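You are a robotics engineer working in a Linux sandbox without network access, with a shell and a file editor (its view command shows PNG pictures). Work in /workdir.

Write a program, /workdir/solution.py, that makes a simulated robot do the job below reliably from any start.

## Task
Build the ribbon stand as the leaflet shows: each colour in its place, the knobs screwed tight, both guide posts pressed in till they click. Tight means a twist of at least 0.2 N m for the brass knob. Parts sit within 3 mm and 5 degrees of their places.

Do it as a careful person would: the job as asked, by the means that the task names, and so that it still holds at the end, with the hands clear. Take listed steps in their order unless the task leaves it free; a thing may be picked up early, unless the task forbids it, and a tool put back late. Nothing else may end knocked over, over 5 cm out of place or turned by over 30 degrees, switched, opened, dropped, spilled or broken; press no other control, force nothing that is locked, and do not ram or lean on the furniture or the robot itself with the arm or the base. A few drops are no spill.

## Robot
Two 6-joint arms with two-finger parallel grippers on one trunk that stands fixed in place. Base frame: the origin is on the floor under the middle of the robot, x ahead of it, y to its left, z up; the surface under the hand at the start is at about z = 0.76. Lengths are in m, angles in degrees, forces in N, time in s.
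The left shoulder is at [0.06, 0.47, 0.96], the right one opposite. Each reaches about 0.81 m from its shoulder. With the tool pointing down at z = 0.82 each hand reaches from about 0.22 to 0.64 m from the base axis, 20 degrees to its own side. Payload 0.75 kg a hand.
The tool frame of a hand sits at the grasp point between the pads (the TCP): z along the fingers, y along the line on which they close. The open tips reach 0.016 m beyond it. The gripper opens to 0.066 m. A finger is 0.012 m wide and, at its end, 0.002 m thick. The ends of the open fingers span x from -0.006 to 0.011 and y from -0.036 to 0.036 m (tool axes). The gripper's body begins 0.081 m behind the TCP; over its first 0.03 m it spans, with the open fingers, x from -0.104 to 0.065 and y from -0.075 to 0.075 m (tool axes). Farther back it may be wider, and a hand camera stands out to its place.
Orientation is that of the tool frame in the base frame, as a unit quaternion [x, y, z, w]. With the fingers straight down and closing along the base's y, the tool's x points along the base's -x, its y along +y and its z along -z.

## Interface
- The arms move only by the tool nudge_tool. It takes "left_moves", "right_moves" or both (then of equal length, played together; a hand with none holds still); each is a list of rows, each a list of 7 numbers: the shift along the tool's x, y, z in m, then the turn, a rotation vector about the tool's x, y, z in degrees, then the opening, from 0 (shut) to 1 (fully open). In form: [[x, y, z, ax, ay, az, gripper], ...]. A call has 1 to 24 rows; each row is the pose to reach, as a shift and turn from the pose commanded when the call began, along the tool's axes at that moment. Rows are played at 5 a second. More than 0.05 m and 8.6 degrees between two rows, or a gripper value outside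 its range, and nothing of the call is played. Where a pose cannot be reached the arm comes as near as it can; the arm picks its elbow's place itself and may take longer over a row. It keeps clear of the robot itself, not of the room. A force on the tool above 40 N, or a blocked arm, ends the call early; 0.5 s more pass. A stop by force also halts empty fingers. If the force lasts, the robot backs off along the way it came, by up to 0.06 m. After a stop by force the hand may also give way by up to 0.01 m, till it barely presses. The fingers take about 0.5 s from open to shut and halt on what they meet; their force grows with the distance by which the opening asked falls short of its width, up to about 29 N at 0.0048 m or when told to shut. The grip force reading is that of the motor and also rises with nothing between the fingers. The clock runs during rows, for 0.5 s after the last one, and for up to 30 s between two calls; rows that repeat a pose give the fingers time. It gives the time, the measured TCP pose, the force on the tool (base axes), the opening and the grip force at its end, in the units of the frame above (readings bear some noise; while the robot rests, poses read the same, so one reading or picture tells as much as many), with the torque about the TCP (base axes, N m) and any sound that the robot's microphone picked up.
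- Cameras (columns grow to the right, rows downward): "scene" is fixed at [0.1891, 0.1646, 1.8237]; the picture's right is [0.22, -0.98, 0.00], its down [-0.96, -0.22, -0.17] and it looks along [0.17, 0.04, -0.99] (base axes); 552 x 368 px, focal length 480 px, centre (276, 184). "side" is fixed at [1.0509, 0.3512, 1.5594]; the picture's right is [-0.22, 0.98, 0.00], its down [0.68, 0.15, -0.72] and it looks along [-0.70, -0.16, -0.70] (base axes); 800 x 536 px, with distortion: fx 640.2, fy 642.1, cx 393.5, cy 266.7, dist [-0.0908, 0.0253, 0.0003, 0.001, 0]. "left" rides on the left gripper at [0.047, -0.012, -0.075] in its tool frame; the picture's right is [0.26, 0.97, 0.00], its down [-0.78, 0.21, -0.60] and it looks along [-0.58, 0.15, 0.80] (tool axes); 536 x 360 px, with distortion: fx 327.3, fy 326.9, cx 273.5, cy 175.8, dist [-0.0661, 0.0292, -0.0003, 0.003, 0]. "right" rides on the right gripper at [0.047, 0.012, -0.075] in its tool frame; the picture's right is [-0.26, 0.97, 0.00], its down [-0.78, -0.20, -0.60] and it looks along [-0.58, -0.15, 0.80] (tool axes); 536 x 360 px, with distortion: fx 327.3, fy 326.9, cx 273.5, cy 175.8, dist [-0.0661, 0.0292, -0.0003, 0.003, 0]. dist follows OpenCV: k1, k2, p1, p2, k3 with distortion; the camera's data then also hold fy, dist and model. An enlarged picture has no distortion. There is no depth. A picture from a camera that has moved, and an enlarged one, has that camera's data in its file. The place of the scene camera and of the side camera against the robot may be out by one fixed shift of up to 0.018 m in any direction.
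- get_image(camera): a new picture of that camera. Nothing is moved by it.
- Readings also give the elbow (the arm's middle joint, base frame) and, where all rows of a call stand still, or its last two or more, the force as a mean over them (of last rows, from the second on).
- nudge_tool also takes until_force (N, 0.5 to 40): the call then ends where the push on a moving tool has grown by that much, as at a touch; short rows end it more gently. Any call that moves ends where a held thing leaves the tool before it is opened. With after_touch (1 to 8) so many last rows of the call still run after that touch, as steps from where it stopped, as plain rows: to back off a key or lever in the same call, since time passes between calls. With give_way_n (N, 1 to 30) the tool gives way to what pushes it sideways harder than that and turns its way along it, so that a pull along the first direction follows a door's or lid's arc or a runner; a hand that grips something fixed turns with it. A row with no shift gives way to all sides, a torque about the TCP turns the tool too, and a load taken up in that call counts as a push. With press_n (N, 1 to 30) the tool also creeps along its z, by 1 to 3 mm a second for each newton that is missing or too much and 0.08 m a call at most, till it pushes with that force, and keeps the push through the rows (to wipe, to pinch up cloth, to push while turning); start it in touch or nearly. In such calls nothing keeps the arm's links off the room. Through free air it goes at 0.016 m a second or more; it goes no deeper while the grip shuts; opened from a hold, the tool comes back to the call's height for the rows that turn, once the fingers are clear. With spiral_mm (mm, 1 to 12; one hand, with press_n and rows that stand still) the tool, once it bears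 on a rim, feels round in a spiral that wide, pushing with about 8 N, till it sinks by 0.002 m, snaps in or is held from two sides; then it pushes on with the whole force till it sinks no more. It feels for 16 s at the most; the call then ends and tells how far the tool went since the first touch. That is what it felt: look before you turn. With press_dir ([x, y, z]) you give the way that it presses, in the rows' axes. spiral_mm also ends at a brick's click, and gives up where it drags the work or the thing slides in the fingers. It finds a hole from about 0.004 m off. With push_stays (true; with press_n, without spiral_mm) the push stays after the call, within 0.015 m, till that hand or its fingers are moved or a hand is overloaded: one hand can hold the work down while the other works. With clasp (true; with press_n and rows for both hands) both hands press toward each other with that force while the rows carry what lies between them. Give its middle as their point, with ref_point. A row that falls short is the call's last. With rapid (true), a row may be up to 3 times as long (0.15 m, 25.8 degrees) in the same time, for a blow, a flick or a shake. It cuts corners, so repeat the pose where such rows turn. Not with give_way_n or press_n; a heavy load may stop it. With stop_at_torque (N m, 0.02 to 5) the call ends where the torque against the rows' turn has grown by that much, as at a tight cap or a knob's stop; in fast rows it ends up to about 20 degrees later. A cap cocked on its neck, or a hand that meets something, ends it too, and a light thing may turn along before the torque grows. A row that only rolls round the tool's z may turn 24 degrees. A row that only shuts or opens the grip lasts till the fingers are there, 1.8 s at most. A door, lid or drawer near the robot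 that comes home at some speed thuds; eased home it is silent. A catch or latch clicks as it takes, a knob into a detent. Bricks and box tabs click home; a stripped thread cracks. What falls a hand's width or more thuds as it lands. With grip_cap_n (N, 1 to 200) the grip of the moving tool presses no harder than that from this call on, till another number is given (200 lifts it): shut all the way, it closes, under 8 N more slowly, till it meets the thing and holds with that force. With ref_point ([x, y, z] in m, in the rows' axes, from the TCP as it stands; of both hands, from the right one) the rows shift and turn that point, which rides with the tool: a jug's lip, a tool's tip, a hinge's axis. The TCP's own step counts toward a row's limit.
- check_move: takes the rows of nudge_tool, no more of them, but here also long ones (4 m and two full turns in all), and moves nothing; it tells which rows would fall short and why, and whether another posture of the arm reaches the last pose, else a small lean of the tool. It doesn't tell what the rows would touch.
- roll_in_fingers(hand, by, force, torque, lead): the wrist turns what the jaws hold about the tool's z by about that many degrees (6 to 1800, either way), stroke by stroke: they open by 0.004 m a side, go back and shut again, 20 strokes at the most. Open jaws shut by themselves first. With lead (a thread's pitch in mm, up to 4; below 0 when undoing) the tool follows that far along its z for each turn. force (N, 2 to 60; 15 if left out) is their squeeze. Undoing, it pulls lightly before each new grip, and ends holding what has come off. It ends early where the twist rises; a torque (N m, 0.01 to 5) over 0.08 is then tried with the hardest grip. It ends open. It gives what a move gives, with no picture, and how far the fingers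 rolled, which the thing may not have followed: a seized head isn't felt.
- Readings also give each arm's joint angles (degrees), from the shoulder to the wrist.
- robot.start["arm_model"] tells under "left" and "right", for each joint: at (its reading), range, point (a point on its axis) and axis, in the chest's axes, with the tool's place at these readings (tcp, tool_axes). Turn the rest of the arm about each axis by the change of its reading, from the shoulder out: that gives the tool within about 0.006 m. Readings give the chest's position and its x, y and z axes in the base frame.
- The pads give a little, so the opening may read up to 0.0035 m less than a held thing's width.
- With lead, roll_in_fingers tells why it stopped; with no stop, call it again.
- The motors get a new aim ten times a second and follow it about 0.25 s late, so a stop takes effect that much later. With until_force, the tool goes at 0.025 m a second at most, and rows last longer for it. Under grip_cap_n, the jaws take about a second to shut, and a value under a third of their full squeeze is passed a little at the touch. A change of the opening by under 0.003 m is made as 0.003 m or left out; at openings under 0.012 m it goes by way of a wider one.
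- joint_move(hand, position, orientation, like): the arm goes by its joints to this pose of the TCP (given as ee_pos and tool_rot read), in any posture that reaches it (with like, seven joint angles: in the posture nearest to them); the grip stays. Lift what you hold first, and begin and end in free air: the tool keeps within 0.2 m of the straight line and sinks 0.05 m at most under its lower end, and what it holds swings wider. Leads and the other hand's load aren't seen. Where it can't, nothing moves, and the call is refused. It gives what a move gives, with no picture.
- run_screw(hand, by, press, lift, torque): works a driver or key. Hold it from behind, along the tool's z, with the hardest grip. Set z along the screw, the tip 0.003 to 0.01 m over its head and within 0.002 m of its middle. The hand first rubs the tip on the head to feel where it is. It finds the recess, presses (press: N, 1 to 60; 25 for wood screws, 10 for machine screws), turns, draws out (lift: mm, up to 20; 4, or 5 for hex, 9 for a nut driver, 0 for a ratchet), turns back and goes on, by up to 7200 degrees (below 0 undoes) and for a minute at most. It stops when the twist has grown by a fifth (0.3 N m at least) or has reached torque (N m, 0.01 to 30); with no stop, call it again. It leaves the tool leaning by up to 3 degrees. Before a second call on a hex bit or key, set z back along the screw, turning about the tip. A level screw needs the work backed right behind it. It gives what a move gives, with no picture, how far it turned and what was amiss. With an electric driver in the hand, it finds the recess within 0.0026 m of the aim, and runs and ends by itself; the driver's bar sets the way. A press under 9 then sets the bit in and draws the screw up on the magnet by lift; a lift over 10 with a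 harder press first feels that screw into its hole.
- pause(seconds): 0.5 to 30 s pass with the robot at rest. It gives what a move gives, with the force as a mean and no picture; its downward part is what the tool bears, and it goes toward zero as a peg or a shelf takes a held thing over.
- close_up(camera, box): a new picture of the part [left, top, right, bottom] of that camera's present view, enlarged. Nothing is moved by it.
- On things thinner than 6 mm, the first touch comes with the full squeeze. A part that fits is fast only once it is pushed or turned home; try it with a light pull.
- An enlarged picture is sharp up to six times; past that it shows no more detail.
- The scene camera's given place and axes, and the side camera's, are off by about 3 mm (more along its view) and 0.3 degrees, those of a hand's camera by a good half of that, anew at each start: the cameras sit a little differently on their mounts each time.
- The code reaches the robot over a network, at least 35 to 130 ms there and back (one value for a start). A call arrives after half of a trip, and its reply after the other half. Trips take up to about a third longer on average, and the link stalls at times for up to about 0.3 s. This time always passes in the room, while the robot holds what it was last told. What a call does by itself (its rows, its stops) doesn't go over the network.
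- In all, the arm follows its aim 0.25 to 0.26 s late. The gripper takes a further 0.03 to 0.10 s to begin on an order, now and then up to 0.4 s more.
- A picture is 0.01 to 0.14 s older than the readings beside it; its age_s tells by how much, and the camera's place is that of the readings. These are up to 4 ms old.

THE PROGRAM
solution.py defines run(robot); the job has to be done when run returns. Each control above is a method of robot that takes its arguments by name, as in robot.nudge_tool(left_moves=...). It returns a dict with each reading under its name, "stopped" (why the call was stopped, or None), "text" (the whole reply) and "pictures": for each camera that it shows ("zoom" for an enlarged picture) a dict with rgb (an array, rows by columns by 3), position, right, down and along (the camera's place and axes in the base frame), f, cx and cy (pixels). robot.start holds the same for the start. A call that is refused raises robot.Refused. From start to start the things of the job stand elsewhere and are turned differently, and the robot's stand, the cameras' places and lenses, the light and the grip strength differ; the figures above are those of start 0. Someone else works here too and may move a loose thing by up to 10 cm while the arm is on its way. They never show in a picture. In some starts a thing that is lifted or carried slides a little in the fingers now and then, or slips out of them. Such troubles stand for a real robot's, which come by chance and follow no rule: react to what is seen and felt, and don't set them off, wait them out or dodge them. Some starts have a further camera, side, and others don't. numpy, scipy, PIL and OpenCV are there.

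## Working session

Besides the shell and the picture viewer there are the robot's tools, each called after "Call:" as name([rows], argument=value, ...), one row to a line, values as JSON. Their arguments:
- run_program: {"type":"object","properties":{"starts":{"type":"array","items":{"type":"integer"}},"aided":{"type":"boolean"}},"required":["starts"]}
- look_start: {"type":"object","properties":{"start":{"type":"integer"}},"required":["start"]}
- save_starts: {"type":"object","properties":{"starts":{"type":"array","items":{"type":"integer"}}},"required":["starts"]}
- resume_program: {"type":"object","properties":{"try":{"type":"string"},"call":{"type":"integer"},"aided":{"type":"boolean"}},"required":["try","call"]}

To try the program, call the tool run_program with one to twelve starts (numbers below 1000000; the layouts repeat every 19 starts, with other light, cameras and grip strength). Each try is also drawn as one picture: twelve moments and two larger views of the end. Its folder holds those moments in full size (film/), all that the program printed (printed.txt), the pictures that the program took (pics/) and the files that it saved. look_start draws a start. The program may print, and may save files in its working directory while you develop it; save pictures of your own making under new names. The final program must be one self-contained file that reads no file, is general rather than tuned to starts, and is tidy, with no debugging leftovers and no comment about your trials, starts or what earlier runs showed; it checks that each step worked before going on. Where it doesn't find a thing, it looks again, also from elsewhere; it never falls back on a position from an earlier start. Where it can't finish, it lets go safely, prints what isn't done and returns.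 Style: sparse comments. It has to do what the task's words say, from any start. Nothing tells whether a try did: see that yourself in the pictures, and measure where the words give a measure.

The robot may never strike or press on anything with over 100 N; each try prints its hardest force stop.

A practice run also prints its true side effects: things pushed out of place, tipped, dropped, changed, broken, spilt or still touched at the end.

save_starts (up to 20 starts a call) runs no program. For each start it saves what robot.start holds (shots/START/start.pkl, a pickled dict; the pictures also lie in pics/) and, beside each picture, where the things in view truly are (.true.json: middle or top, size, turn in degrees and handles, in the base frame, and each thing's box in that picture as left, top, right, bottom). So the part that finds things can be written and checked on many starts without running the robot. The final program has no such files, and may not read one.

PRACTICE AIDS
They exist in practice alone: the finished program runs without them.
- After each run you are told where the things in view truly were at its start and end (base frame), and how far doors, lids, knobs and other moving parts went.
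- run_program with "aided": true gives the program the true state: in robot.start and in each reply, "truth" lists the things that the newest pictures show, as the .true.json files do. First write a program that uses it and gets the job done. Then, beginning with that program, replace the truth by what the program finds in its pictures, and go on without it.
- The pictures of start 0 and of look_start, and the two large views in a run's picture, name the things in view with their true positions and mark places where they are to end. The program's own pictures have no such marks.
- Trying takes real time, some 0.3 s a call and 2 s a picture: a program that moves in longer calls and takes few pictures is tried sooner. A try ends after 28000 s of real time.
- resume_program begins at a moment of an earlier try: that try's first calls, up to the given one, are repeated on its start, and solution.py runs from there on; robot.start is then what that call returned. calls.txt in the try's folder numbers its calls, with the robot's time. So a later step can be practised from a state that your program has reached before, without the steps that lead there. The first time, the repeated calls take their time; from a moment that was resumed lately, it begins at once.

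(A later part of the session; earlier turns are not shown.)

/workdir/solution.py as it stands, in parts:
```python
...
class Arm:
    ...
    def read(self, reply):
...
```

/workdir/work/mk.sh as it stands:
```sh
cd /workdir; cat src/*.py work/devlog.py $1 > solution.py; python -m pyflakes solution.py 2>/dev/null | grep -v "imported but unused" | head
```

```bash
cd /workdir && cat src/b_calib.py src/c_model.py; cat work/dev.py work/show.py work/p1.py work/t2.py
```

```text
# ---------------------------------------------------------------- overhead camera and calibration

class Overhead:
    def __init__(self, robot):
        self.robot = robot
        self.whole = Picture(robot.start["pictures"]["scene"])
        self.T = self.whole.given

    def enlarge(self, box):
        picture = Picture(self.robot.close_up(camera="scene", box=[int(v) for v in box])["pictures"]["zoom"])
        picture.T = self.T
        return picture

    def look(self, point, zoom=6):
        self.whole.T = self.T
        half = self.whole.size / zoom / 2
        middle = np.clip(self.whole.project(point), half, self.whole.size - half)
        return self.enlarge(np.r_[np.round(middle - half), np.round(middle + half)])

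    def survey(self, zoom=4):
        """The work area in one large picture, joined from enlarged ones."""
        self.whole = Picture(self.robot.get_image(camera="scene")["pictures"]["scene"])
        self.whole.T = self.T
        spots = Plan(self.whole, TABLE, WORK_AREA, 0.02).pixels.reshape(-1, 2)
        size = self.whole.size
        joined = Picture(self.robot.start["pictures"]["scene"])
        joined.T, joined.f, joined.centre = self.T, joined.f * zoom, (joined.centre + 0.5) * zoom - 0.5
        joined.rgb = np.zeros((size[1] * zoom, size[0] * zoom, 3), np.uint8)
        for column, row in itertools.product(range(zoom), repeat=2):
            low, high = size * [column, row] // zoom, size * [column + 1, row + 1] // zoom
            if not ((spots > low - 3) & (spots < high + 3)).all(1).any():
                continue
            tile = self.enlarge(np.r_[low, high])
            pixels = np.stack(np.meshgrid(*(np.arange(a * zoom, b * zoom) for a, b in zip(low, high))), -1)
            source = np.clip((pixels - joined.centre) * tile.f / joined.f + tile.centre, 0, tile.size - 1)
            joined.rgb[low[1] * zoom:high[1] * zoom, low[0] * zoom:high[0] * zoom] = np.clip(
                tile.sample(source) * tile.gain_against(self.whole), 1, 255)
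        return joined


def landmarks(picture):
    """Spots of texture on the table: their pixels, rough places and descriptors."""
    area = np.array(WORK_AREA) + [0.02, 0.05, 0, 0]
    if picture.arm:
        area = np.clip(np.repeat(picture.eye[:2], 2) + [-0.42, 0.42, -0.42, 0.42], area[[0, 0, 2, 2]], area[[1, 1, 3, 3]])
    plan = Plan(picture, TABLE, area, 0.0007)
    valid = plan.valid & ((plan.points - picture.eye) @ picture.T[:3, 2] > 0.05)
    valid &= picture.sample(plan.pixels, picture.hidden) == 0
    grey = np.log(cv2.cvtColor(plan.rgb, cv2.COLOR_RGB2GRAY).astype(np.float32) + 15)
    weight = valid.astype(np.float32)
    grey -= cv2.GaussianBlur(grey * weight, (0, 0), 20) / (cv2.GaussianBlur(weight, (0, 0), 20) + 1e-6)
    grey = np.clip(128 + 260 * grey * weight, 0, 255).astype(np.uint8)
    sift = cv2.SIFT_create(nfeatures=3000 if picture.arm else 12000, contrastThreshold=0.012)
    spots, descriptors = sift.detectAndCompute(grey, cv2.erode(valid.astype(np.uint8), np.ones((13, 13))))
    if not spots:
        return np.zeros((0, 2)), np.zeros((0, 3)), np.zeros((0, 128), np.float32)
    places = plan.place([spot.pt for spot in spots])
    return picture.project(places), places, np.sqrt(descriptors / descriptors.sum(1, keepdims=True))


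def common_landmarks(a, b):
    if min(len(a[0]), len(b[0])) < 20:
        return None
    distance = np.linalg.norm(a[1][:, None, :2].astype(np.float32) - b[1][:, :2].astype(np.float32), axis=2)
    likeness = np.where(distance < 0.11, a[2] @ b[2].T, 0)
    rows, best = np.arange(len(likeness)), likeness.argmax(1)
    first, mutual = likeness[rows, best], likeness.argmax(0)[best] == rows
    likeness[rows, best] = 0
    good = np.nonzero(mutual & (first > 0.85) & (1 - first < 0.64 * (1 - likeness.max(1))))[0]
    if len(good) < 14:
        return None
    H, inliers = cv2.findHomography(a[1][good, :2] * 1000, b[1][best[good], :2] * 1000, cv2.RANSAC, 4.0)
    if H is None or inliers.sum() < 14:
        return None
    good = np.random.default_rng(0).permutation(good[inliers.ravel() > 0])[:80]
    return a[0][good], b[0][best[good]]


def calibrate(arms, overhead, pictures):
    """Finds joint offsets and camera mounts such that all pictures agree on the table's texture."""
    found = [landmarks(picture) for picture in pictures]
    first, second, rays_a, rays_b = [], [], [], []
    for i, j in itertools.combinations(range(len(pictures)), 2):
        common = common_landmarks(found[i], found[j])
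        if common:
            first += [i] * len(common[0])
            second += [j] * len(common[0])
            rays_a.append(pictures[i].local_rays(common[0]))
            rays_b.append(pictures[j].local_rays(common[1]))
    for arm in arms:
        if sum(pictures[i].arm is arm for i in set(first + second)) < 6:
            raise Trouble("too few pictures of the %s hand match" % arm.name)
    rays_a, rays_b = np.vstack(rays_a), np.vstack(rays_b)

    def adopt(x):
        for arm, y in zip(arms, x[:30].reshape(2, 15)):
            arm.offset, arm.mount, arm.shift = y[:6], pose(rot(np.radians(y[9:12])), y[6:9] / 1000), y[12:] / 1000
        given = overhead.whole.given
        overhead.T = pose(rot(np.radians(x[33:36])) @ given[:3, :3], given[:3, 3] + x[30:33] / 1000)
        for picture in pictures:
            picture.T = picture.arm.camera_pose(picture) if picture.arm else overhead.T
        return np.array([picture.T for picture in pictures])

    def misfit(x):
        poses, hits, slopes = adopt(x), [], []
        for index, rays in ((first, rays_a), (second, rays_b)):
            way = np.einsum("nij,nj->ni", poses[index, :3, :3], rays)
            slopes.append(way[:, :2] / way[:, 2:])
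            hits.append(poses[index, :2, 3] + slopes[-1] * (TABLE + x[36] / 1000 - poses[index, 2, 3:]))
        miss, parallax = 1000 * (hits[0] - hits[1]), unit(slopes[0] - slopes[1])
        return np.r_[miss[:, 0] * parallax[:, 1] - miss[:, 1] * parallax[:, 0], (miss * parallax).sum(1)]

    per_arm = np.r_[1, 1, 1, 3, 3, 3, 2, 2, 3, [0.2] * 3, [0.3] * 3]
    spread = np.r_[per_arm, per_arm, [12] * 3, [0.3] * 3, 3]
    x, count = np.zeros(37), len(first)
    for scale in (30, 20, 10, 5, 3, 2, 1, 1, 0.6, 0.6, 0.6, 0.6, 0.6, 0.6):
        r = misfit(x)
        slope = np.array([(misfit(x + d) - r) / 0.01 for d in 0.01 * np.eye(37)]).T
        weight = 1 / (1 + (r / scale) ** 2) ** 2
        weight[count:] *= weight[:count]
        weight *= 0.2 / scale ** 2
        x = x - np.linalg.solve(slope.T @ (slope * weight[:, None]) + np.diag(spread ** -2),
                                slope.T @ (weight * r) + x / spread ** 2)
    error = np.median(np.abs(misfit(x)[:count]))
    log("calibration", count, round(error, 2), x)  #dev
    if error > 1.2:
        raise Trouble("the pictures do not agree")
    return TABLE + x[36] / 1000


# ---------------------------------------------------------------- shapes

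class Shape:
    """Solids and visible edges of a thing in its own frame, given in mm."""

    def __init__(self, rods=(), blocks=(), circles=(), lobes=()):
        self.rods = np.reshape(rods, (-1, 5)) / 1000  # x, y, radius, low, high
        self.blocks = np.reshape(blocks, (-1, 4)) / 1000  # half length, half width, low, high
        lines = [(np.zeros((0, 3)),) * 2]
        for x, y, radius, z, *wave in np.reshape(circles, (-1, 4)).tolist() + list(lobes):
            count = int(max(16, 3 * radius))
            phase = (np.arange(count)[:, None] + [0, 0.01]) * 2 * np.pi / count
            reach = radius + (wave[0] * np.cos(wave[1] * phase) if wave else 0)
            points = np.stack([x + reach * np.cos(phase), y + reach * np.sin(phase), z + 0 * phase], -1) / 1000
            lines.append((points[:, 0], unit(points[:, 1] - points[:, 0])))
        self.hulls = [np.array(list(itertools.product((-a, a), (-b, b), ends))) for a, b, *ends in self.blocks]
        for corners in self.hulls:
            lines += [self.segment(p, q, 0.005) for p, q in itertools.combinations(corners, 2) if (p != q).sum() == 1]
        self.lines = [np.vstack(part) for part in zip(*lines)]
        self.hulls += [np.array([[x, y, z] + r * heading(k) for z in ends for k in range(0, 360, 15)])
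                       for x, y, r, *ends in self.rods]
        self.points = np.vstack(self.hulls)
        self.low, self.high = self.points.min(0), self.points.max(0)
        self.middle, self.radius = (self.low + self.high) / 2, np.linalg.norm(self.high - self.low) / 2

    @staticmethod
    def segment(a, b, step):
        count = int(np.linalg.norm(b - a) / step) + 1
        return a + (np.arange(count)[:, None] + 0.5) / count * (b - a), np.tile(unit(b - a), (count, 1))

    def edges(self, eye):
        """Points and directions of the edges, with the rods' outlines as seen from an eye."""
        lines = [self.lines]
        for x, y, radius, low, high in self.rods:
            way = eye - [x, y, 0]
            if np.hypot(*way[:2]) > 1.5 * radius:
                for side in (-1, 1):
                    foot = [x, y, 0] + radius * heading(
                        bearing(way) + side * np.degrees(np.arccos(radius / np.hypot(*way[:2]))))
                    lines.append(self.segment(foot + UP * low, foot + UP * high, 0.002))
        return [np.vstack(part) for part in zip(*lines)]

    def distance(self, points):
        x, y, z = np.moveaxis(points, -1, 0)
        solids = [(np.hypot(x - a, y - b) - r, np.maximum(low - z, z - high)) for a, b, r, low, high in self.rods]
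        solids += [(np.abs(x) - a, np.abs(y) - b, np.maximum(low - z, z - high)) for a, b, low, high in self.blocks]
        return np.min([np.sqrt(sum(np.maximum(d, 0) ** 2 for d in sides)) + np.minimum(np.max(sides, 0), 0)
                       for sides in solids], 0)


def reel_shape(height):
    return Shape(rods=[(0, 0, 28, 0, 1.5), (0, 0, 26.3, 1.5, height - 1.5), (0, 0, 28, height - 1.5, height)],
                 circles=[(0, 0, 28, 0), (0, 0, 28, height), (0, 0, 13.7, height), (0, 0, 8.65, height)])


# The base's y points from the row of holes to the row of spindles.
SPINDLES = [(-82, 18), (0, 18), (82, 18)]
HOLES = [(-41, -40), (41, -40)]
BASE = Shape(blocks=[(125, 60, 0, 22)],
             rods=[(x, y, *size) for x, y in SPINDLES for size in ((8, 22, 78.6), (6.5, 78.6, 80.6), (2.9, 80.6, 96.3))],
             circles=[(x, y, *size) for x, y in SPINDLES for size in ((8, 22), (6.5, 80.6), (2, 97.3))]
             + [(x, y, 4.7, 21.8) for x, y in HOLES])
RING = Shape(rods=[(0, 0, 18, 0, 11)], circles=[(0, 0, 18, 0), (0, 0, 18, 11), (0, 0, 8.7, 11)])
WIDE_REEL, NARROW_REEL = reel_shape(29), reel_shape(16)
BAR = Shape(blocks=[(102, 12, 0, 10)], circles=[(x, 0, 3.7, 10) for x, _ in SPINDLES] * 3)
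KNOB = Shape(rods=[(0, 0, 8, 0, 9.3), (0, 0, 13.5, 9.3, 20.3)], circles=[(0, 0, 8, 0)],
             lobes=[(0, 0, 13.5, 9.2, 0.6, 8), (0, 0, 12.8, 20.9, 0.6, 8)])
POST = Shape(rods=[(0, 0, 4, 0.5, 11), (0, 0, 8, 11, 15), (0, 0, 6, 15, 52), (0, 0, 7.9, 52, 56.1)],
             circles=[(0, 0, 3.1, 0), (0, 0, 8, 11), (0, 0, 8, 15), (0, 0, 7.9, 52), (0, 0, 7.1, 56.8)])
LONG_BOARD = Shape(blocks=[(140, 95, 0, 8)])
HOLDERS = [(-45, -70), (45, -70)]
SHORT_BOARD = Shape(blocks=[(115, 100, 0, 8)], rods=[(x, y, 9, 8, 20) for x, y in HOLDERS],
                    circles=[(x, y, radius, 20) for x, y in HOLDERS for radius in (9, 4.6)])
LEAFLET = Shape(blocks=[(5, 220, 0, 310)])
PLATFORM = Shape(blocks=[(180, 610, 780, 835)], rods=[(60, y, 85, 835, 1000) for y in (-470, 470)])


class Thing:
    def __init__(self, name, shape, T=None):
        self.name, self.shape, self.T = name, shape, T

    @property
    def middle(self):
        return apply(self.T, self.shape.middle)

    @property
    def axis(self):
        return self.T[:3, 2]

    def at(self, T):
        return Thing(self.name, self.shape, T)


def clearance(points, things, enough=0.02):
    """The distance of each point from the nearest thing, up to a distance that is enough."""
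    result = np.full(points.shape[:-1], enough)
    for thing in things:
        local = apply(inverse(thing.T), points)
        near = ((local > thing.shape.low - enough) & (local < thing.shape.high + enough)).all(-1)
        if near.any():
            result[near] = np.minimum(result[near], thing.shape.distance(local[near]))
    return result


# ---------------------------------------------------------------- fitting shapes to pictures

SIGHT = np.r_[np.geomspace(0.0008, 0.025, 18), np.arange(0.03, 0.2, 0.006)]


class Evidence:
    """The colour steps that pictures show across a thing's visible edges. Moves are in mm and degrees."""

    def __init__(self, thing, pictures, others, reach):
        self.depth = max(6, int(reach))
        parts = [self.gather(thing, picture, others, reach) for picture in pictures]
        self.slopes, self.offsets, self.strengths = (np.vstack(part) for part in zip(*parts))
        self.count = len(self.slopes)

    def gather(self, thing, picture, others, reach):
        points, ways = thing.shape.edges(apply(inverse(thing.T), picture.eye))
        points, ways = apply(thing.T, points), ways @ thing.T[:3, :3].T
        rays = unit(picture.eye - points)
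        sight = points[:, None] + SIGHT[:, None] * rays[:, None]
        pixels = picture.project(points)
        seen = picture.shows(pixels, 4) & (np.abs((rays * ways).sum(1)) < 0.95)
        seen[seen] = clearance(sight[seen], [thing, *others], 0.001).min(1) > -0.0002
        seen &= ~picture.screened(points)
        if not seen.any():
            return np.zeros((0, 6)), np.zeros((0, self.depth)), np.zeros((0, self.depth))
        points, ways, rays, pixels = points[seen], ways[seen], rays[seen], pixels[seen]
        across = unit(np.cross(rays, ways))
        along = unit(picture.project(points + 0.001 * ways) - pixels)
        normal = along[:, ::-1] * [1, -1]
        scale = ((picture.project(points + 0.001 * across) - pixels) * normal).sum(1)
        step = max(0.5, np.median(np.abs(scale)) / 8)
        half = int(reach * np.median(np.abs(scale)) / step) + 6
        spots = pixels[:, None] + step * np.arange(-half, half + 1)[:, None] * normal[:, None]
        profile = np.mean([picture.sample(spots + 2 * k * step * along[:, None], picture.smooth)
                           for k in range(-2, 3)], 0)
        change = np.linalg.norm(profile[:, 2:] - profile[:, :-2], axis=2) / (profile[:, 1:-1].mean(2) + 30)
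        clear = picture.sample(spots, picture.hidden) == 0
        change *= ((clear | ~clear[:, half, None]) & picture.shows(spots, 3))[:, 1:-1]
        before, here, after = change[:, :-2], change[:, 1:-1], change[:, 2:]
        peaks = np.where((here > before) & (here >= after) & (before * after > 0), here, 0)
        offsets = np.arange(2 - half, half - 1) + (after - before) / np.maximum(4 * here - 2 * (before + after), 1e-6)
        best = np.argsort(-peaks, axis=1)[:, :self.depth]
        peaks, offsets = np.take_along_axis(peaks, best, 1), np.take_along_axis(offsets, best, 1)
        slopes = np.c_[across, np.cross(1000 * (points - thing.middle), across) * np.pi / 180]
        return slopes, offsets * step / scale[:, None], peaks ** 2 / (peaks ** 2 + 0.06 ** 2)

    def likeness(self, moves, blur):
        miss = self.offsets - (moves @ self.slopes.T)[..., None]
        return self.strengths * np.exp(-0.5 * np.minimum((miss / blur) ** 2, 50))

    def support(self, moves, blur=0.4):
        return self.likeness(moves, blur).max(-1).sum(-1) / max(self.count, 1)

    def settle(self, move, blurs, stiffness, home):
        for blur in np.repeat(blurs, 3):
            share = self.likeness(move, blur) * self.strengths
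            share *= 0.1 / blur ** 2 / (share.sum(1, keepdims=True) + 0.15)
            move = np.linalg.solve(self.slopes.T @ (self.slopes * share.sum(1, keepdims=True)) + stiffness,
                                   self.slopes.T @ (share * self.offsets).sum(1) + stiffness @ home)
        return move


def fit(thing, pictures, others, spread, axes=np.eye(3)):
    """The pose that suits the pictures best, and the share of its edges that they show (NaN if out of sight).

    spread tells how far off the thing's pose may be along and about the axes, in mm and degrees.
    """
    root = np.kron(np.eye(2), axes) * np.maximum(spread, 0.01)
    stiffness, first = np.linalg.inv(root @ root.T), thing
    random = np.random.default_rng(0)

    def moved(thing, move):
        R = rot(np.radians(move[3:]))
        return thing.at(pose(R, thing.middle + move[:3] / 1000 - R @ thing.middle) @ thing.T)

    def home(thing):
        return np.r_[1000 * (first.middle - thing.middle), np.degrees(rotvec(first.T[:3, :3] @ thing.T[:3, :3].T))]

    reach = min(2.5 * max(*spread[:3], 12 * thing.shape.radius * max(spread[3:])) + 1.5, 16)
    evidence, trials = Evidence(thing, pictures, others, reach), []
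    guesses = random.normal(size=(int(150 * reach), 6)) @ root.T
    scores = np.concatenate([evidence.support(part, 0.9) for part in np.array_split(guesses, int(reach))])
    for guess in [np.zeros(6), *guesses[np.argsort(-scores)[:int(reach / 2) + 2]]]:
        trial = moved(thing, evidence.settle(guess, [1.0, 0.6], stiffness, np.zeros(6)))
        if any(np.abs(home(trial) - home(other)).max() < 0.7 for _, other, _ in trials):
            continue
        for blurs in ([0.7, 0.5], [0.35, 0.25]):
            close = Evidence(trial, pictures, others, 2.5)
            move = close.settle(np.zeros(6), blurs, stiffness, home(trial))
            trial = moved(trial, move)
        support = close.support(move) if close.count >= 25 else np.nan
        trials.append((support - 0.004 * home(trial) @ stiffness @ home(trial), trial, support))
    _, best, support = max(trials, key=lambda trial: np.nan_to_num(trial[0], nan=-9))
    return best.T, support
import pickle,glob,sys,os
for f in sorted(glob.glob('/workdir/src/*.py')): exec(compile(open(f).read(),f,'exec'))
np.set_printoptions(precision=2,suppress=True,linewidth=170)
sys.path.insert(0,'/workdir/work')
from mont import mont
def P(t):
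    p=Picture.__new__(Picture); p.rgb,p.T,p.f,p.centre=t[:4]; p.given=p.T; p.arm=None; p.other_hands=[]; return p
def gam(a,g=0.8): return (255*(a[:,:,::-1]/255.)**g).astype(np.uint8).copy()
def grid(p,o,u,v,w,h,s=12,name=''):
    a,b=np.meshgrid(np.arange(-w*s//2,w*s//2)/s,-np.arange(-h*s//2,h*s//2)/s)
    im=gam(p.sample(p.project(o+(a[...,None]*u+b[...,None]*v)/1000)))
    ov=im.copy()
    for k in range(-100,101,5):
        c=(0,255,255) if k==0 else (0,255,0)
        x=w*s//2+k*s; y=h*s//2-k*s
        cv2.line(ov,(x,0),(x,h*s),c,1); cv2.line(ov,(0,y),(w*s,y),c,1)
    im=cv2.addWeighted(im,0.7,ov,0.3,0); cv2.putText(im,name,(4,14),0,0.5,(0,255,255),1)
    return im
import time, json
class FakeRobot:
    def __init__(s,start): s.start=start
def unpack(d,arms):
    p=Picture.__new__(Picture); p.rgb=cv2.imdecode(d['png'],1); p.T,p.given,p.f,p.centre=d['T'],d['given'],d['f'],d['centre']
    p.arm=arms.get(d['arm']); p.joints=d['joints']; p.opening=d['opening']; p.other_hands=[]; return p
def load(k,cal=True):
    f=glob.glob(f'/workdir/runs/01[01]_start{190+k}/data.pkl')[0]
    d=pickle.load(open(f,'rb')); r=FakeRobot(d['start'])
    arms={n:Arm(r,n) for n in('left','right')}; O=Overhead(r)
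    pics=[unpack(p,arms) for p in d['pics']]
    z=None
    if cal:
        c=pickle.load(open(f'/workdir/work/cal{k}.pkl','rb'))
        for n,a in arms.items(): a.offset,a.mount,a.shift=c[n]
        O.T=c['O']; z=c['z']
        for p in pics: p.T=p.arm.camera_pose(p) if p.arm else O.T
    return arms,O,pics,d['truth'],z
def log(*a): print(*a)
def draw(p,things,others=(),scale=1,crop=None,g=0.8):
    im=gam(p.rgb,g)
    o=np.zeros(2)
    if crop:
        c=p.project(things[0].middle); h=int(crop*p.f/np.linalg.norm(p.eye-things[0].middle)); o=np.round(c-h).astype(int)
        im=cv2.warpAffine(im,np.float32([[1,0,-o[0]],[0,1,-o[1]]]),(2*h,2*h)); scale=scale/(2*h)
    im=cv2.resize(im,None,fx=scale,fy=scale,interpolation=cv2.INTER_CUBIC)
    for t in things:
        pts,w=t.shape.edges(apply(inverse(t.T),p.eye)); pts=apply(t.T,pts); rays=unit(p.eye-pts)
        sight=pts[:,None]+SIGHT[:,None]*rays[:,None]
        seen=clearance(sight,[*things,*others],0.001).min(1)>-0.0002
        px=p.project(pts); hid=p.screened(pts)
        for q,hh in zip(px[seen],hid[seen]):
            if np.abs(q).max()<1e4: cv2.circle(im,tuple((((q-o+0.5)*scale-0.5)*16).astype(int).tolist()),16,(0,0,255) if hh else (0,255,0),-1,cv2.LINE_AA,4)
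    return im
def heard(*a): pass
def note(*a): pass
SHAPES={**{n:v[0] for n,v in KINDS.items()},'leaflet':LEAFLET,'platform':PLATFORM}
def offline(k):
    arms,O,pics,truth,z=load(k)
    j=Job.__new__(Job); j.left,j.right=arms['left'],arms['right']; j.world=w=World(z); j.base_seen_from=None; j.held={j.left:None,j.right:None}; j.arms=(j.left,j.right); j.holds={}; j.fallen=set(); j.missed=[]; j.failed=[]
    for n,T in pickle.load(open(f'/workdir/work/world{k}.pkl','rb')):
        t=Thing(n,SHAPES[n],T)
        if n=='leaflet': w.fixed.append(t)
        elif 'board' in n: w.boards.append(t)
        elif n=='base': w.base=t
        else: w.loose.append(t)
    return j
def notes(run):
    return pickle.load(open(glob.glob(f'/workdir/runs/{run}*/notes.pkl')[0],'rb'))
def npic(n):
    p=P((cv2.imdecode(n['jpg'],1),n['T'],n['f'],n['centre'])); p.other_hands=n.get('hands',[]); return p
def nthings(n):
    return Thing(n['thing'][0],SHAPES[n['thing'][0]],n['thing'][2]),[Thing(a,SHAPES[a],T) for a,T in n['others']]
def played(*a): pass
def snapshot(*a): pass
def keep(*a): pass
def learned(*a): pass
exec(open('/workdir/work/dev.py').read())
N=notes(sys.argv[1]); ims=[]
for i in sys.argv[2:]:
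    n=N[int(i)]; p=npic(n); t,o=nthings(n)
    im=draw(p,[t],o,scale=536/p.size[0]); cv2.putText(im,f"{i} {n['what']}",(4,14),0,0.5,(0,255,255),1); ims.append(im)
c=3 if len(ims)>4 else 2 if len(ims)>1 else 1
while len(ims)%c: ims.append(ims[0]*0)
cv2.imwrite('/workdir/work/a.png',np.vstack([np.hstack(ims[i:i+c]) for i in range(0,len(ims),c)]))
exec(open('/workdir/work/dev.py').read())
def log(*a): print(*a,end=' ')
class Done(Exception): pass
for k in map(int,sys.argv[2:]):
    j=offline(k); w=j.world; t0=time.time(); print(k,end=': ')
    def pick(arm,thing,hold,tool): w.loose.remove(thing); j.tmp=thing; return True
    def set_down(arm,T,tool):
        t=j.tmp.at(T); w.loose.append(t); return t
    def over(*a): raise Done()
    j.pick,j.set_down,j.inspect_base,j.hand_over=pick,set_down,lambda *a:None,over
    for i,seat in enumerate(STEPS):
        try:
            if i<int(sys.argv[1]): w.loose.remove([t for t in w.loose if t.name==seat.name][0])
            else: j.fetch(seat)
        except Trouble as e: print('TROUBLE',e,end=' ')
        except Done: pass
        w.placed.append(seat)
    print(round(time.time()-t0),'s',flush=True)
def run(robot):
    job, (seat, put) = restore(robot, "020_start1921", 168)
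    arm, world = job.left, job.world
    try:
        post = job.release(arm, 0.03)
        picture = arm.look()
        job.see_base(picture)
        post.T = world.base.T @ seat.T
        job.refit(post, picture, [0.5, 0.5, 2, 3, 3, 1], 0.4)
        log("local", 1000 * (apply(inverse(world.base.T), post.T[:3, 3]) - seat.T[:3, 3]))
        tip, top = np.array([0.003, 0, 0.016]), apply(post.T, [0, 0, 0.057])
        arm.grip(0.003)
        arm.carry(tip, top + UP * 0.005)
        arm.settle(shifted(arm.T, top + UP * 0.005 - apply(arm.T, tip)), tip)
        log(1000 * arm.carry(tip, top - UP * 0.002, learn=False))
        for k in range(12):
            jac = arm.chain(arm.q)[1]
            tau = jac[:3].T @ -UP + jac[3:].T @ np.cross(arm.T[:3, :3] @ tip, -UP)
            r = arm.play([arm.command + 3 * tau / [3, 4.6, 4, 0.6, 0.65, 0.18]] * 2)
            log(k, "lag", arm.command - arm.reading if arm.command is not None else None, arm.force, r["left_ft_torque"], np.round(1000 * (apply(arm.T, tip) - top), 1))
            if r["stopped"] or arm.force[2] > 35: break
        arm.play([arm.relax()] * 3)
        arm.opening = 0.03
        arm.go(raised(arm.T, 0.02))
        picture = arm.look()
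        job.see_base(picture)
        job.refit(post, picture, [0.5, 0.5, 2, 3, 3, 1], 0.4)
        log("local", 1000 * (apply(inverse(world.base.T), post.T[:3, 3]) - seat.T[:3, 3]))
    except Exception:
        log(traceback.format_exc())
    finish()
snapshot = lambda *a: None
```

```bash
cd /workdir && sh work/mk.sh && python -c "import ast;ast.parse(open('solution.py').read())"
```

```text
(no output)
```

Call:
run_program(starts=[1903,1905,1907,1910])

```text
start 1903: the program ran to its end; ended at 3120 s after 1659 calls; force stops 0; side effects: none; picture: runs/025_start1903/film.png
truly, at the start (base frame, m): ribbon stand base middle [0.397, 0.167, 0.808], turned 153.0 degrees; spacer ring middle [0.352, 0.656, 0.765], turned -57.0 degrees; wide red reel middle [0.305, 0.442, 0.782], turned 11.0 degrees; narrow white reel middle [0.483, -0.091, 0.776], turned -80.0 degrees; spacer ring middle [0.396, 0.443, 0.773], turned -67.0 degrees; wide yellow reel middle [0.289, 0.336, 0.782], turned 102.0 degrees; narrow purple reel middle [0.287, -0.057, 0.776], turned 100.0 degrees; spacer ring middle [0.379, 0.326, 0.771], turned 68.0 degrees; wide green reel middle [0.362, 0.556, 0.782], turned -99.0 degrees; narrow blue reel middle [0.393, -0.064, 0.776], turned -78.0 degrees; top bar middle [0.444, 0.475, 0.781], turned -90.0 degrees; brass knob middle [0.479, -0.018, 0.778], turned -51.0 degrees; brass knob middle [0.418, -0.221, 0.778], turned 54.0 degrees; brass knob middle [0.334, -0.214, 0.778], turned -149.0 degrees; guide post middle [0.362, -0.122, 0.776], turned -172.0 degrees; guide post middle [0.47, -0.153, 0.776], turned -140.0 degrees
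truly, at the end (base frame, m): ribbon stand base middle [0.394, 0.167, 0.808], turned 150.0 degrees; spacer ring middle [0.384, 0.152, 0.787], turned -146.0 degrees; wide red reel middle [0.455, 0.111, 0.807], turned 13.0 degrees; narrow white reel middle [0.455, 0.111, 0.83], turned -168.0 degrees; spacer ring middle [0.455, 0.111, 0.787], turned -141.0 degrees; wide yellow reel middle [0.384, 0.152, 0.807], turned 115.0 degrees; narrow purple reel middle [0.384, 0.152, 0.83], turned 107.0 degrees; spacer ring middle [0.314, 0.194, 0.787], turned -53.0 degrees; wide green reel middle [0.314, 0.194, 0.807], turned -132.0 degrees; narrow blue reel middle [0.314, 0.194, 0.83], turned -51.0 degrees; top bar middle [0.384, 0.153, 0.845], turned 150.0 degrees; brass knob middle [0.455, 0.11, 0.86], turned 12.0 degrees; brass knob middle [0.314, 0.193, 0.86], turned -11.0 degrees; brass knob middle [0.385, 0.152, 0.86], turned 172.0 degrees; guide post middle [0.274, 0.073, 0.789], turned -40.0 degrees; guide post middle [0.287, 0.003, 0.789], turned -72.0 degrees
Trying again, as the right arm was stopped: stopped in row 4 (right hand): the held thing left the tool; the commanded pose is now the measured one
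Trying again, as a pose is out of reach
Trying again, as there is no way to take the guide post
Trying again, as the guide post is not where it was seen
Trying again, as a pose is out of reach
Trying again, as no guide post is found
Trying again, as no guide post is found
Trying again, as no guide post is found
Trying again, as no guide post is found
Stopped, as the guide post could not be fitted. Not done: guide post, guide post.

start 1905: the program ran to its end; ended at 2254 s after 1367 calls; force stops 0; side effects: none; picture: runs/025_start1905/film.png
truly, at the start (base frame, m): ribbon stand base middle [0.451, 0.203, 0.808], turned -21.0 degrees; spacer ring middle [0.47, 0.706, 0.765], turned -79.0 degrees; wide red reel middle [0.335, 0.486, 0.782], turned -137.0 degrees; narrow white reel middle [0.532, -0.006, 0.776], turned -98.0 degrees; spacer ring middle [0.434, 0.494, 0.773], turned -16.0 degrees; wide yellow reel middle [0.332, 0.378, 0.781], turned 36.0 degrees; narrow purple reel middle [0.36, 0.038, 0.776], turned 147.0 degrees; spacer ring middle [0.472, 0.376, 0.771], turned -115.0 degrees; wide green reel middle [0.354, 0.634, 0.782], turned 51.0 degrees; narrow blue reel middle [0.453, 0.005, 0.776], turned -98.0 degrees; top bar middle [0.494, 0.525, 0.781], turned -90.0 degrees; brass knob middle [0.432, -0.143, 0.778], turned -156.0 degrees; brass knob middle [0.344, -0.116, 0.778], turned -42.0 degrees; brass knob middle [0.522, -0.142, 0.778], turned -158.0 degrees; guide post middle [0.389, -0.122, 0.797], turned -98.0 degrees; guide post middle [0.368, -0.058, 0.776], turned -8.0 degrees
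truly, at the end (base frame, m): ribbon stand base middle [0.443, 0.2, 0.808], turned -33.0 degrees; spacer ring middle [0.521, 0.169, 0.787], turned -167.0 degrees; wide red reel middle [0.383, 0.259, 0.807], turned 157.0 degrees; narrow white reel middle [0.384, 0.259, 0.83], turned 120.0 degrees; spacer ring middle [0.383, 0.259, 0.787], turned 23.0 degrees; wide yellow reel middle [0.453, 0.215, 0.807], turned -2.0 degrees; narrow purple reel middle [0.453, 0.215, 0.83], turned 154.0 degrees; spacer ring middle [0.453, 0.215, 0.787], turned 132.0 degrees; wide green reel middle [0.522, 0.169, 0.807], turned -69.0 degrees; narrow blue reel middle [0.522, 0.169, 0.83], turned -111.0 degrees; top bar middle [0.453, 0.216, 0.845], turned 147.0 degrees; brass knob middle [0.453, 0.215, 0.86], turned -155.0 degrees; brass knob middle [0.384, 0.259, 0.86], turned 12.0 degrees; brass knob middle [0.522, 0.17, 0.86], turned -79.0 degrees; guide post middle [0.456, 0.144, 0.8], turned 146.0 degrees; guide post middle [0.387, 0.188, 0.8], turned 110.0 degrees
Trying again, as a pose is out of reach
Trying again, as the white reel is not in its place
Trying again, as the white reel is not in its place
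Trying again, as the white reel is not in its place
Trying again, as the white reel is not in its place
Trying again, as the white reel is not in its place
Trying again, as the white reel is not in its place
Trying again, as the base is not where it was
Trying again, as the knob is not where it was seen
The ribbon stand is built.

start 1907: the program ran to its end; ended at 974 s after 548 calls; force stops 0; side effects: none; picture: runs/025_start1907/film.png
truly, at the start (base frame, m): ribbon stand base middle [0.379, 0.075, 0.808], turned -178.0 degrees; spacer ring middle [0.291, 0.669, 0.765], turned -179.0 degrees; wide red reel middle [0.314, 0.475, 0.782], turned -90.0 degrees; narrow white reel middle [0.495, -0.063, 0.776], turned -28.0 degrees; spacer ring middle [0.388, 0.475, 0.773], turned -90.0 degrees; wide yellow reel middle [0.308, 0.327, 0.781], turned 75.0 degrees; narrow purple reel middle [0.31, -0.061, 0.776], turned -89.0 degrees; spacer ring middle [0.47, 0.326, 0.77], turned 84.0 degrees; wide green reel middle [0.437, 0.675, 0.774], turned 85.0 degrees; narrow blue reel middle [0.39, -0.06, 0.776], turned -89.0 degrees; top bar middle [0.444, 0.475, 0.781], turned -90.0 degrees; brass knob middle [0.311, -0.139, 0.778], turned -89.0 degrees; brass knob middle [0.393, -0.209, 0.778], turned -14.0 degrees; brass knob middle [0.295, -0.218, 0.778], turned -110.0 degrees; guide post middle [0.376, -0.143, 0.776], turned -16.0 degrees; guide post middle [0.426, -0.129, 0.776], turned -75.0 degrees
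truly, at the end (base frame, m): ribbon stand base middle [0.378, 0.075, 0.808], turned -178.0 degrees; spacer ring middle [0.461, 0.061, 0.787], turned -178.0 degrees; wide red reel middle [0.314, 0.475, 0.782], turned -90.0 degrees; narrow white reel middle [0.495, -0.063, 0.776], turned -28.0 degrees; spacer ring middle [0.379, 0.058, 0.787], turned -134.0 degrees; wide yellow reel middle [0.308, 0.327, 0.781], turned 75.0 degrees; narrow purple reel middle [0.31, -0.061, 0.776], turned -89.0 degrees; spacer ring middle [0.47, 0.326, 0.77], turned 84.0 degrees; wide green reel middle [0.437, 0.675, 0.774], turned 85.0 degrees; narrow blue reel middle [0.39, -0.06, 0.776], turned -89.0 degrees; top bar middle [0.444, 0.475, 0.781], turned -90.0 degrees; brass knob middle [0.311, -0.139, 0.778], turned -89.0 degrees; brass knob middle [0.393, -0.209, 0.778], turned -14.0 degrees; brass knob middle [0.295, -0.218, 0.778], turned -110.0 degrees; guide post middle [0.376, -0.143, 0.776], turned -16.0 degrees; guide post middle [0.426, -0.129, 0.776], turned -75.0 degrees
Trying again, as the spacer ring is not where it was seen
Trying again, as there is no way to take the spacer ring
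Trying again, as there is no way to take the spacer ring
Trying again, as there is no way to take the spacer ring
Trying again, as there is no way to take the spacer ring
Trying again, as there is no way to take the spacer ring
Trying again, as a pose is out of reach
Trying again, as the spacer ring is not where it was seen
Trying again, as there is no way to take the spacer ring
Trying again, as there is no way to take the spacer ring
Stopped, as the spacer ring could not be fitted. Not done: spacer ring, red reel, yellow reel, green reel, white reel, purple reel, blue reel, top bar, knob, knob, knob, guide post, guide post.

start 1910: the program ran to its end; ended at 1808 s after 1046 calls; force stops 0; side effects: none; picture: runs/025_start1910/film.png
truly, at the start (base frame, m): ribbon stand base middle [0.41, 0.215, 0.808], turned 22.0 degrees; spacer ring middle [0.446, 0.701, 0.765], turned -77.0 degrees; wide red reel middle [0.339, 0.506, 0.782], turned -154.0 degrees; narrow white reel middle [0.49, 0.017, 0.776], turned -57.0 degrees; spacer ring middle [0.339, 0.687, 0.765], turned -102.0 degrees; wide yellow reel middle [0.3, 0.411, 0.782], turned 176.0 degrees; narrow purple reel middle [0.294, 0.022, 0.776], turned 149.0 degrees; spacer ring middle [0.389, 0.411, 0.773], turned -66.0 degrees; wide green reel middle [0.303, 0.577, 0.782], turned -82.0 degrees; narrow blue reel middle [0.399, -0.045, 0.776], turned 91.0 degrees; top bar middle [0.445, 0.506, 0.781], turned -82.0 degrees; brass knob middle [0.408, -0.132, 0.778], turned -88.0 degrees; brass knob middle [0.29, -0.114, 0.778], turned -175.0 degrees; brass knob middle [0.481, -0.05, 0.778], turned -179.0 degrees; guide post middle [0.446, -0.108, 0.776], turned 170.0 degrees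; guide post middle [0.316, -0.16, 0.775], turned -107.0 degrees
truly, at the end (base frame, m): ribbon stand base middle [0.41, 0.217, 0.808], turned 21.0 degrees; spacer ring middle [0.481, 0.263, 0.787], turned -107.0 degrees; wide red reel middle [0.326, 0.205, 0.807], turned -170.0 degrees; narrow white reel middle [0.327, 0.205, 0.83], turned 1.0 degrees; spacer ring middle [0.404, 0.234, 0.787], turned -163.0 degrees; wide yellow reel middle [0.405, 0.234, 0.807], turned -95.0 degrees; narrow purple reel middle [0.405, 0.234, 0.83], turned -42.0 degrees; spacer ring middle [0.327, 0.205, 0.787], turned -97.0 degrees; wide green reel middle [0.481, 0.263, 0.807], turned -65.0 degrees; narrow blue reel middle [0.481, 0.264, 0.83], turned -180.0 degrees; top bar middle [0.404, 0.235, 0.845], turned 21.0 degrees; brass knob middle [0.48, 0.263, 0.86], turned 18.0 degrees; brass knob middle [0.327, 0.205, 0.86], turned 168.0 degrees; brass knob middle [0.404, 0.234, 0.86], turned -161.0 degrees; guide post middle [0.462, 0.194, 0.8], turned -23.0 degrees; guide post middle [0.386, 0.165, 0.8], turned 155.0 degrees
Trying again, as a pose is out of reach
The ribbon stand is built.
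```

```bash
cd /workdir; cd runs/025_start1903; grep -n -E "STEP|TROUBLE|HEARD" log.txt | cut -c1-170 | tail -60; 
```

```text
15:STEP spacer ring False
41:STEP spacer ring False
65:STEP spacer ring False
90:STEP red reel False
115:STEP yellow reel False
137:STEP green reel False
160:STEP white reel False
199:STEP purple reel False
222:STEP blue reel False
245:STEP top bar False
267:STEP knob False
278:  HEARD 508 720.5 ['stopped in row 4 (right hand): the held thing left the tool; the commanded pose is now the measured one'] {}
279:TROUBLE the right arm was stopped: stopped in row 4 (right hand): the held thing left the tool; the commanded pose is now the measured one
284:STEP knob True
339:  HEARD 651 993.5 ['stopped in row 5 (left hand): the torque grew by the amount asked; the commanded pose is now the measured one'] {}
345:STEP knob False
401:  HEARD 792 1273.3 ['stopped in row 4 (left hand): the torque grew by the amount asked; the commanded pose is now the measured one'] {}
407:STEP knob False
460:  HEARD 915 1553.3 ['stopped in row 5 (left hand): the torque grew by the amount asked; the commanded pose is now the measured one'] {}
470:STEP guide post False
490:TROUBLE a pose is out of reach
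495:STEP guide post True
502:TROUBLE there is no way to take the guide post
506:STEP guide post True
517:TROUBLE the guide post is not where it was seen
521:STEP guide post True
584:TROUBLE a pose is out of reach
589:STEP guide post True
639:TROUBLE no guide post is found
643:STEP guide post True
693:TROUBLE no guide post is found
697:STEP guide post True
747:TROUBLE no guide post is found
751:STEP guide post True
801:TROUBLE no guide post is found
```

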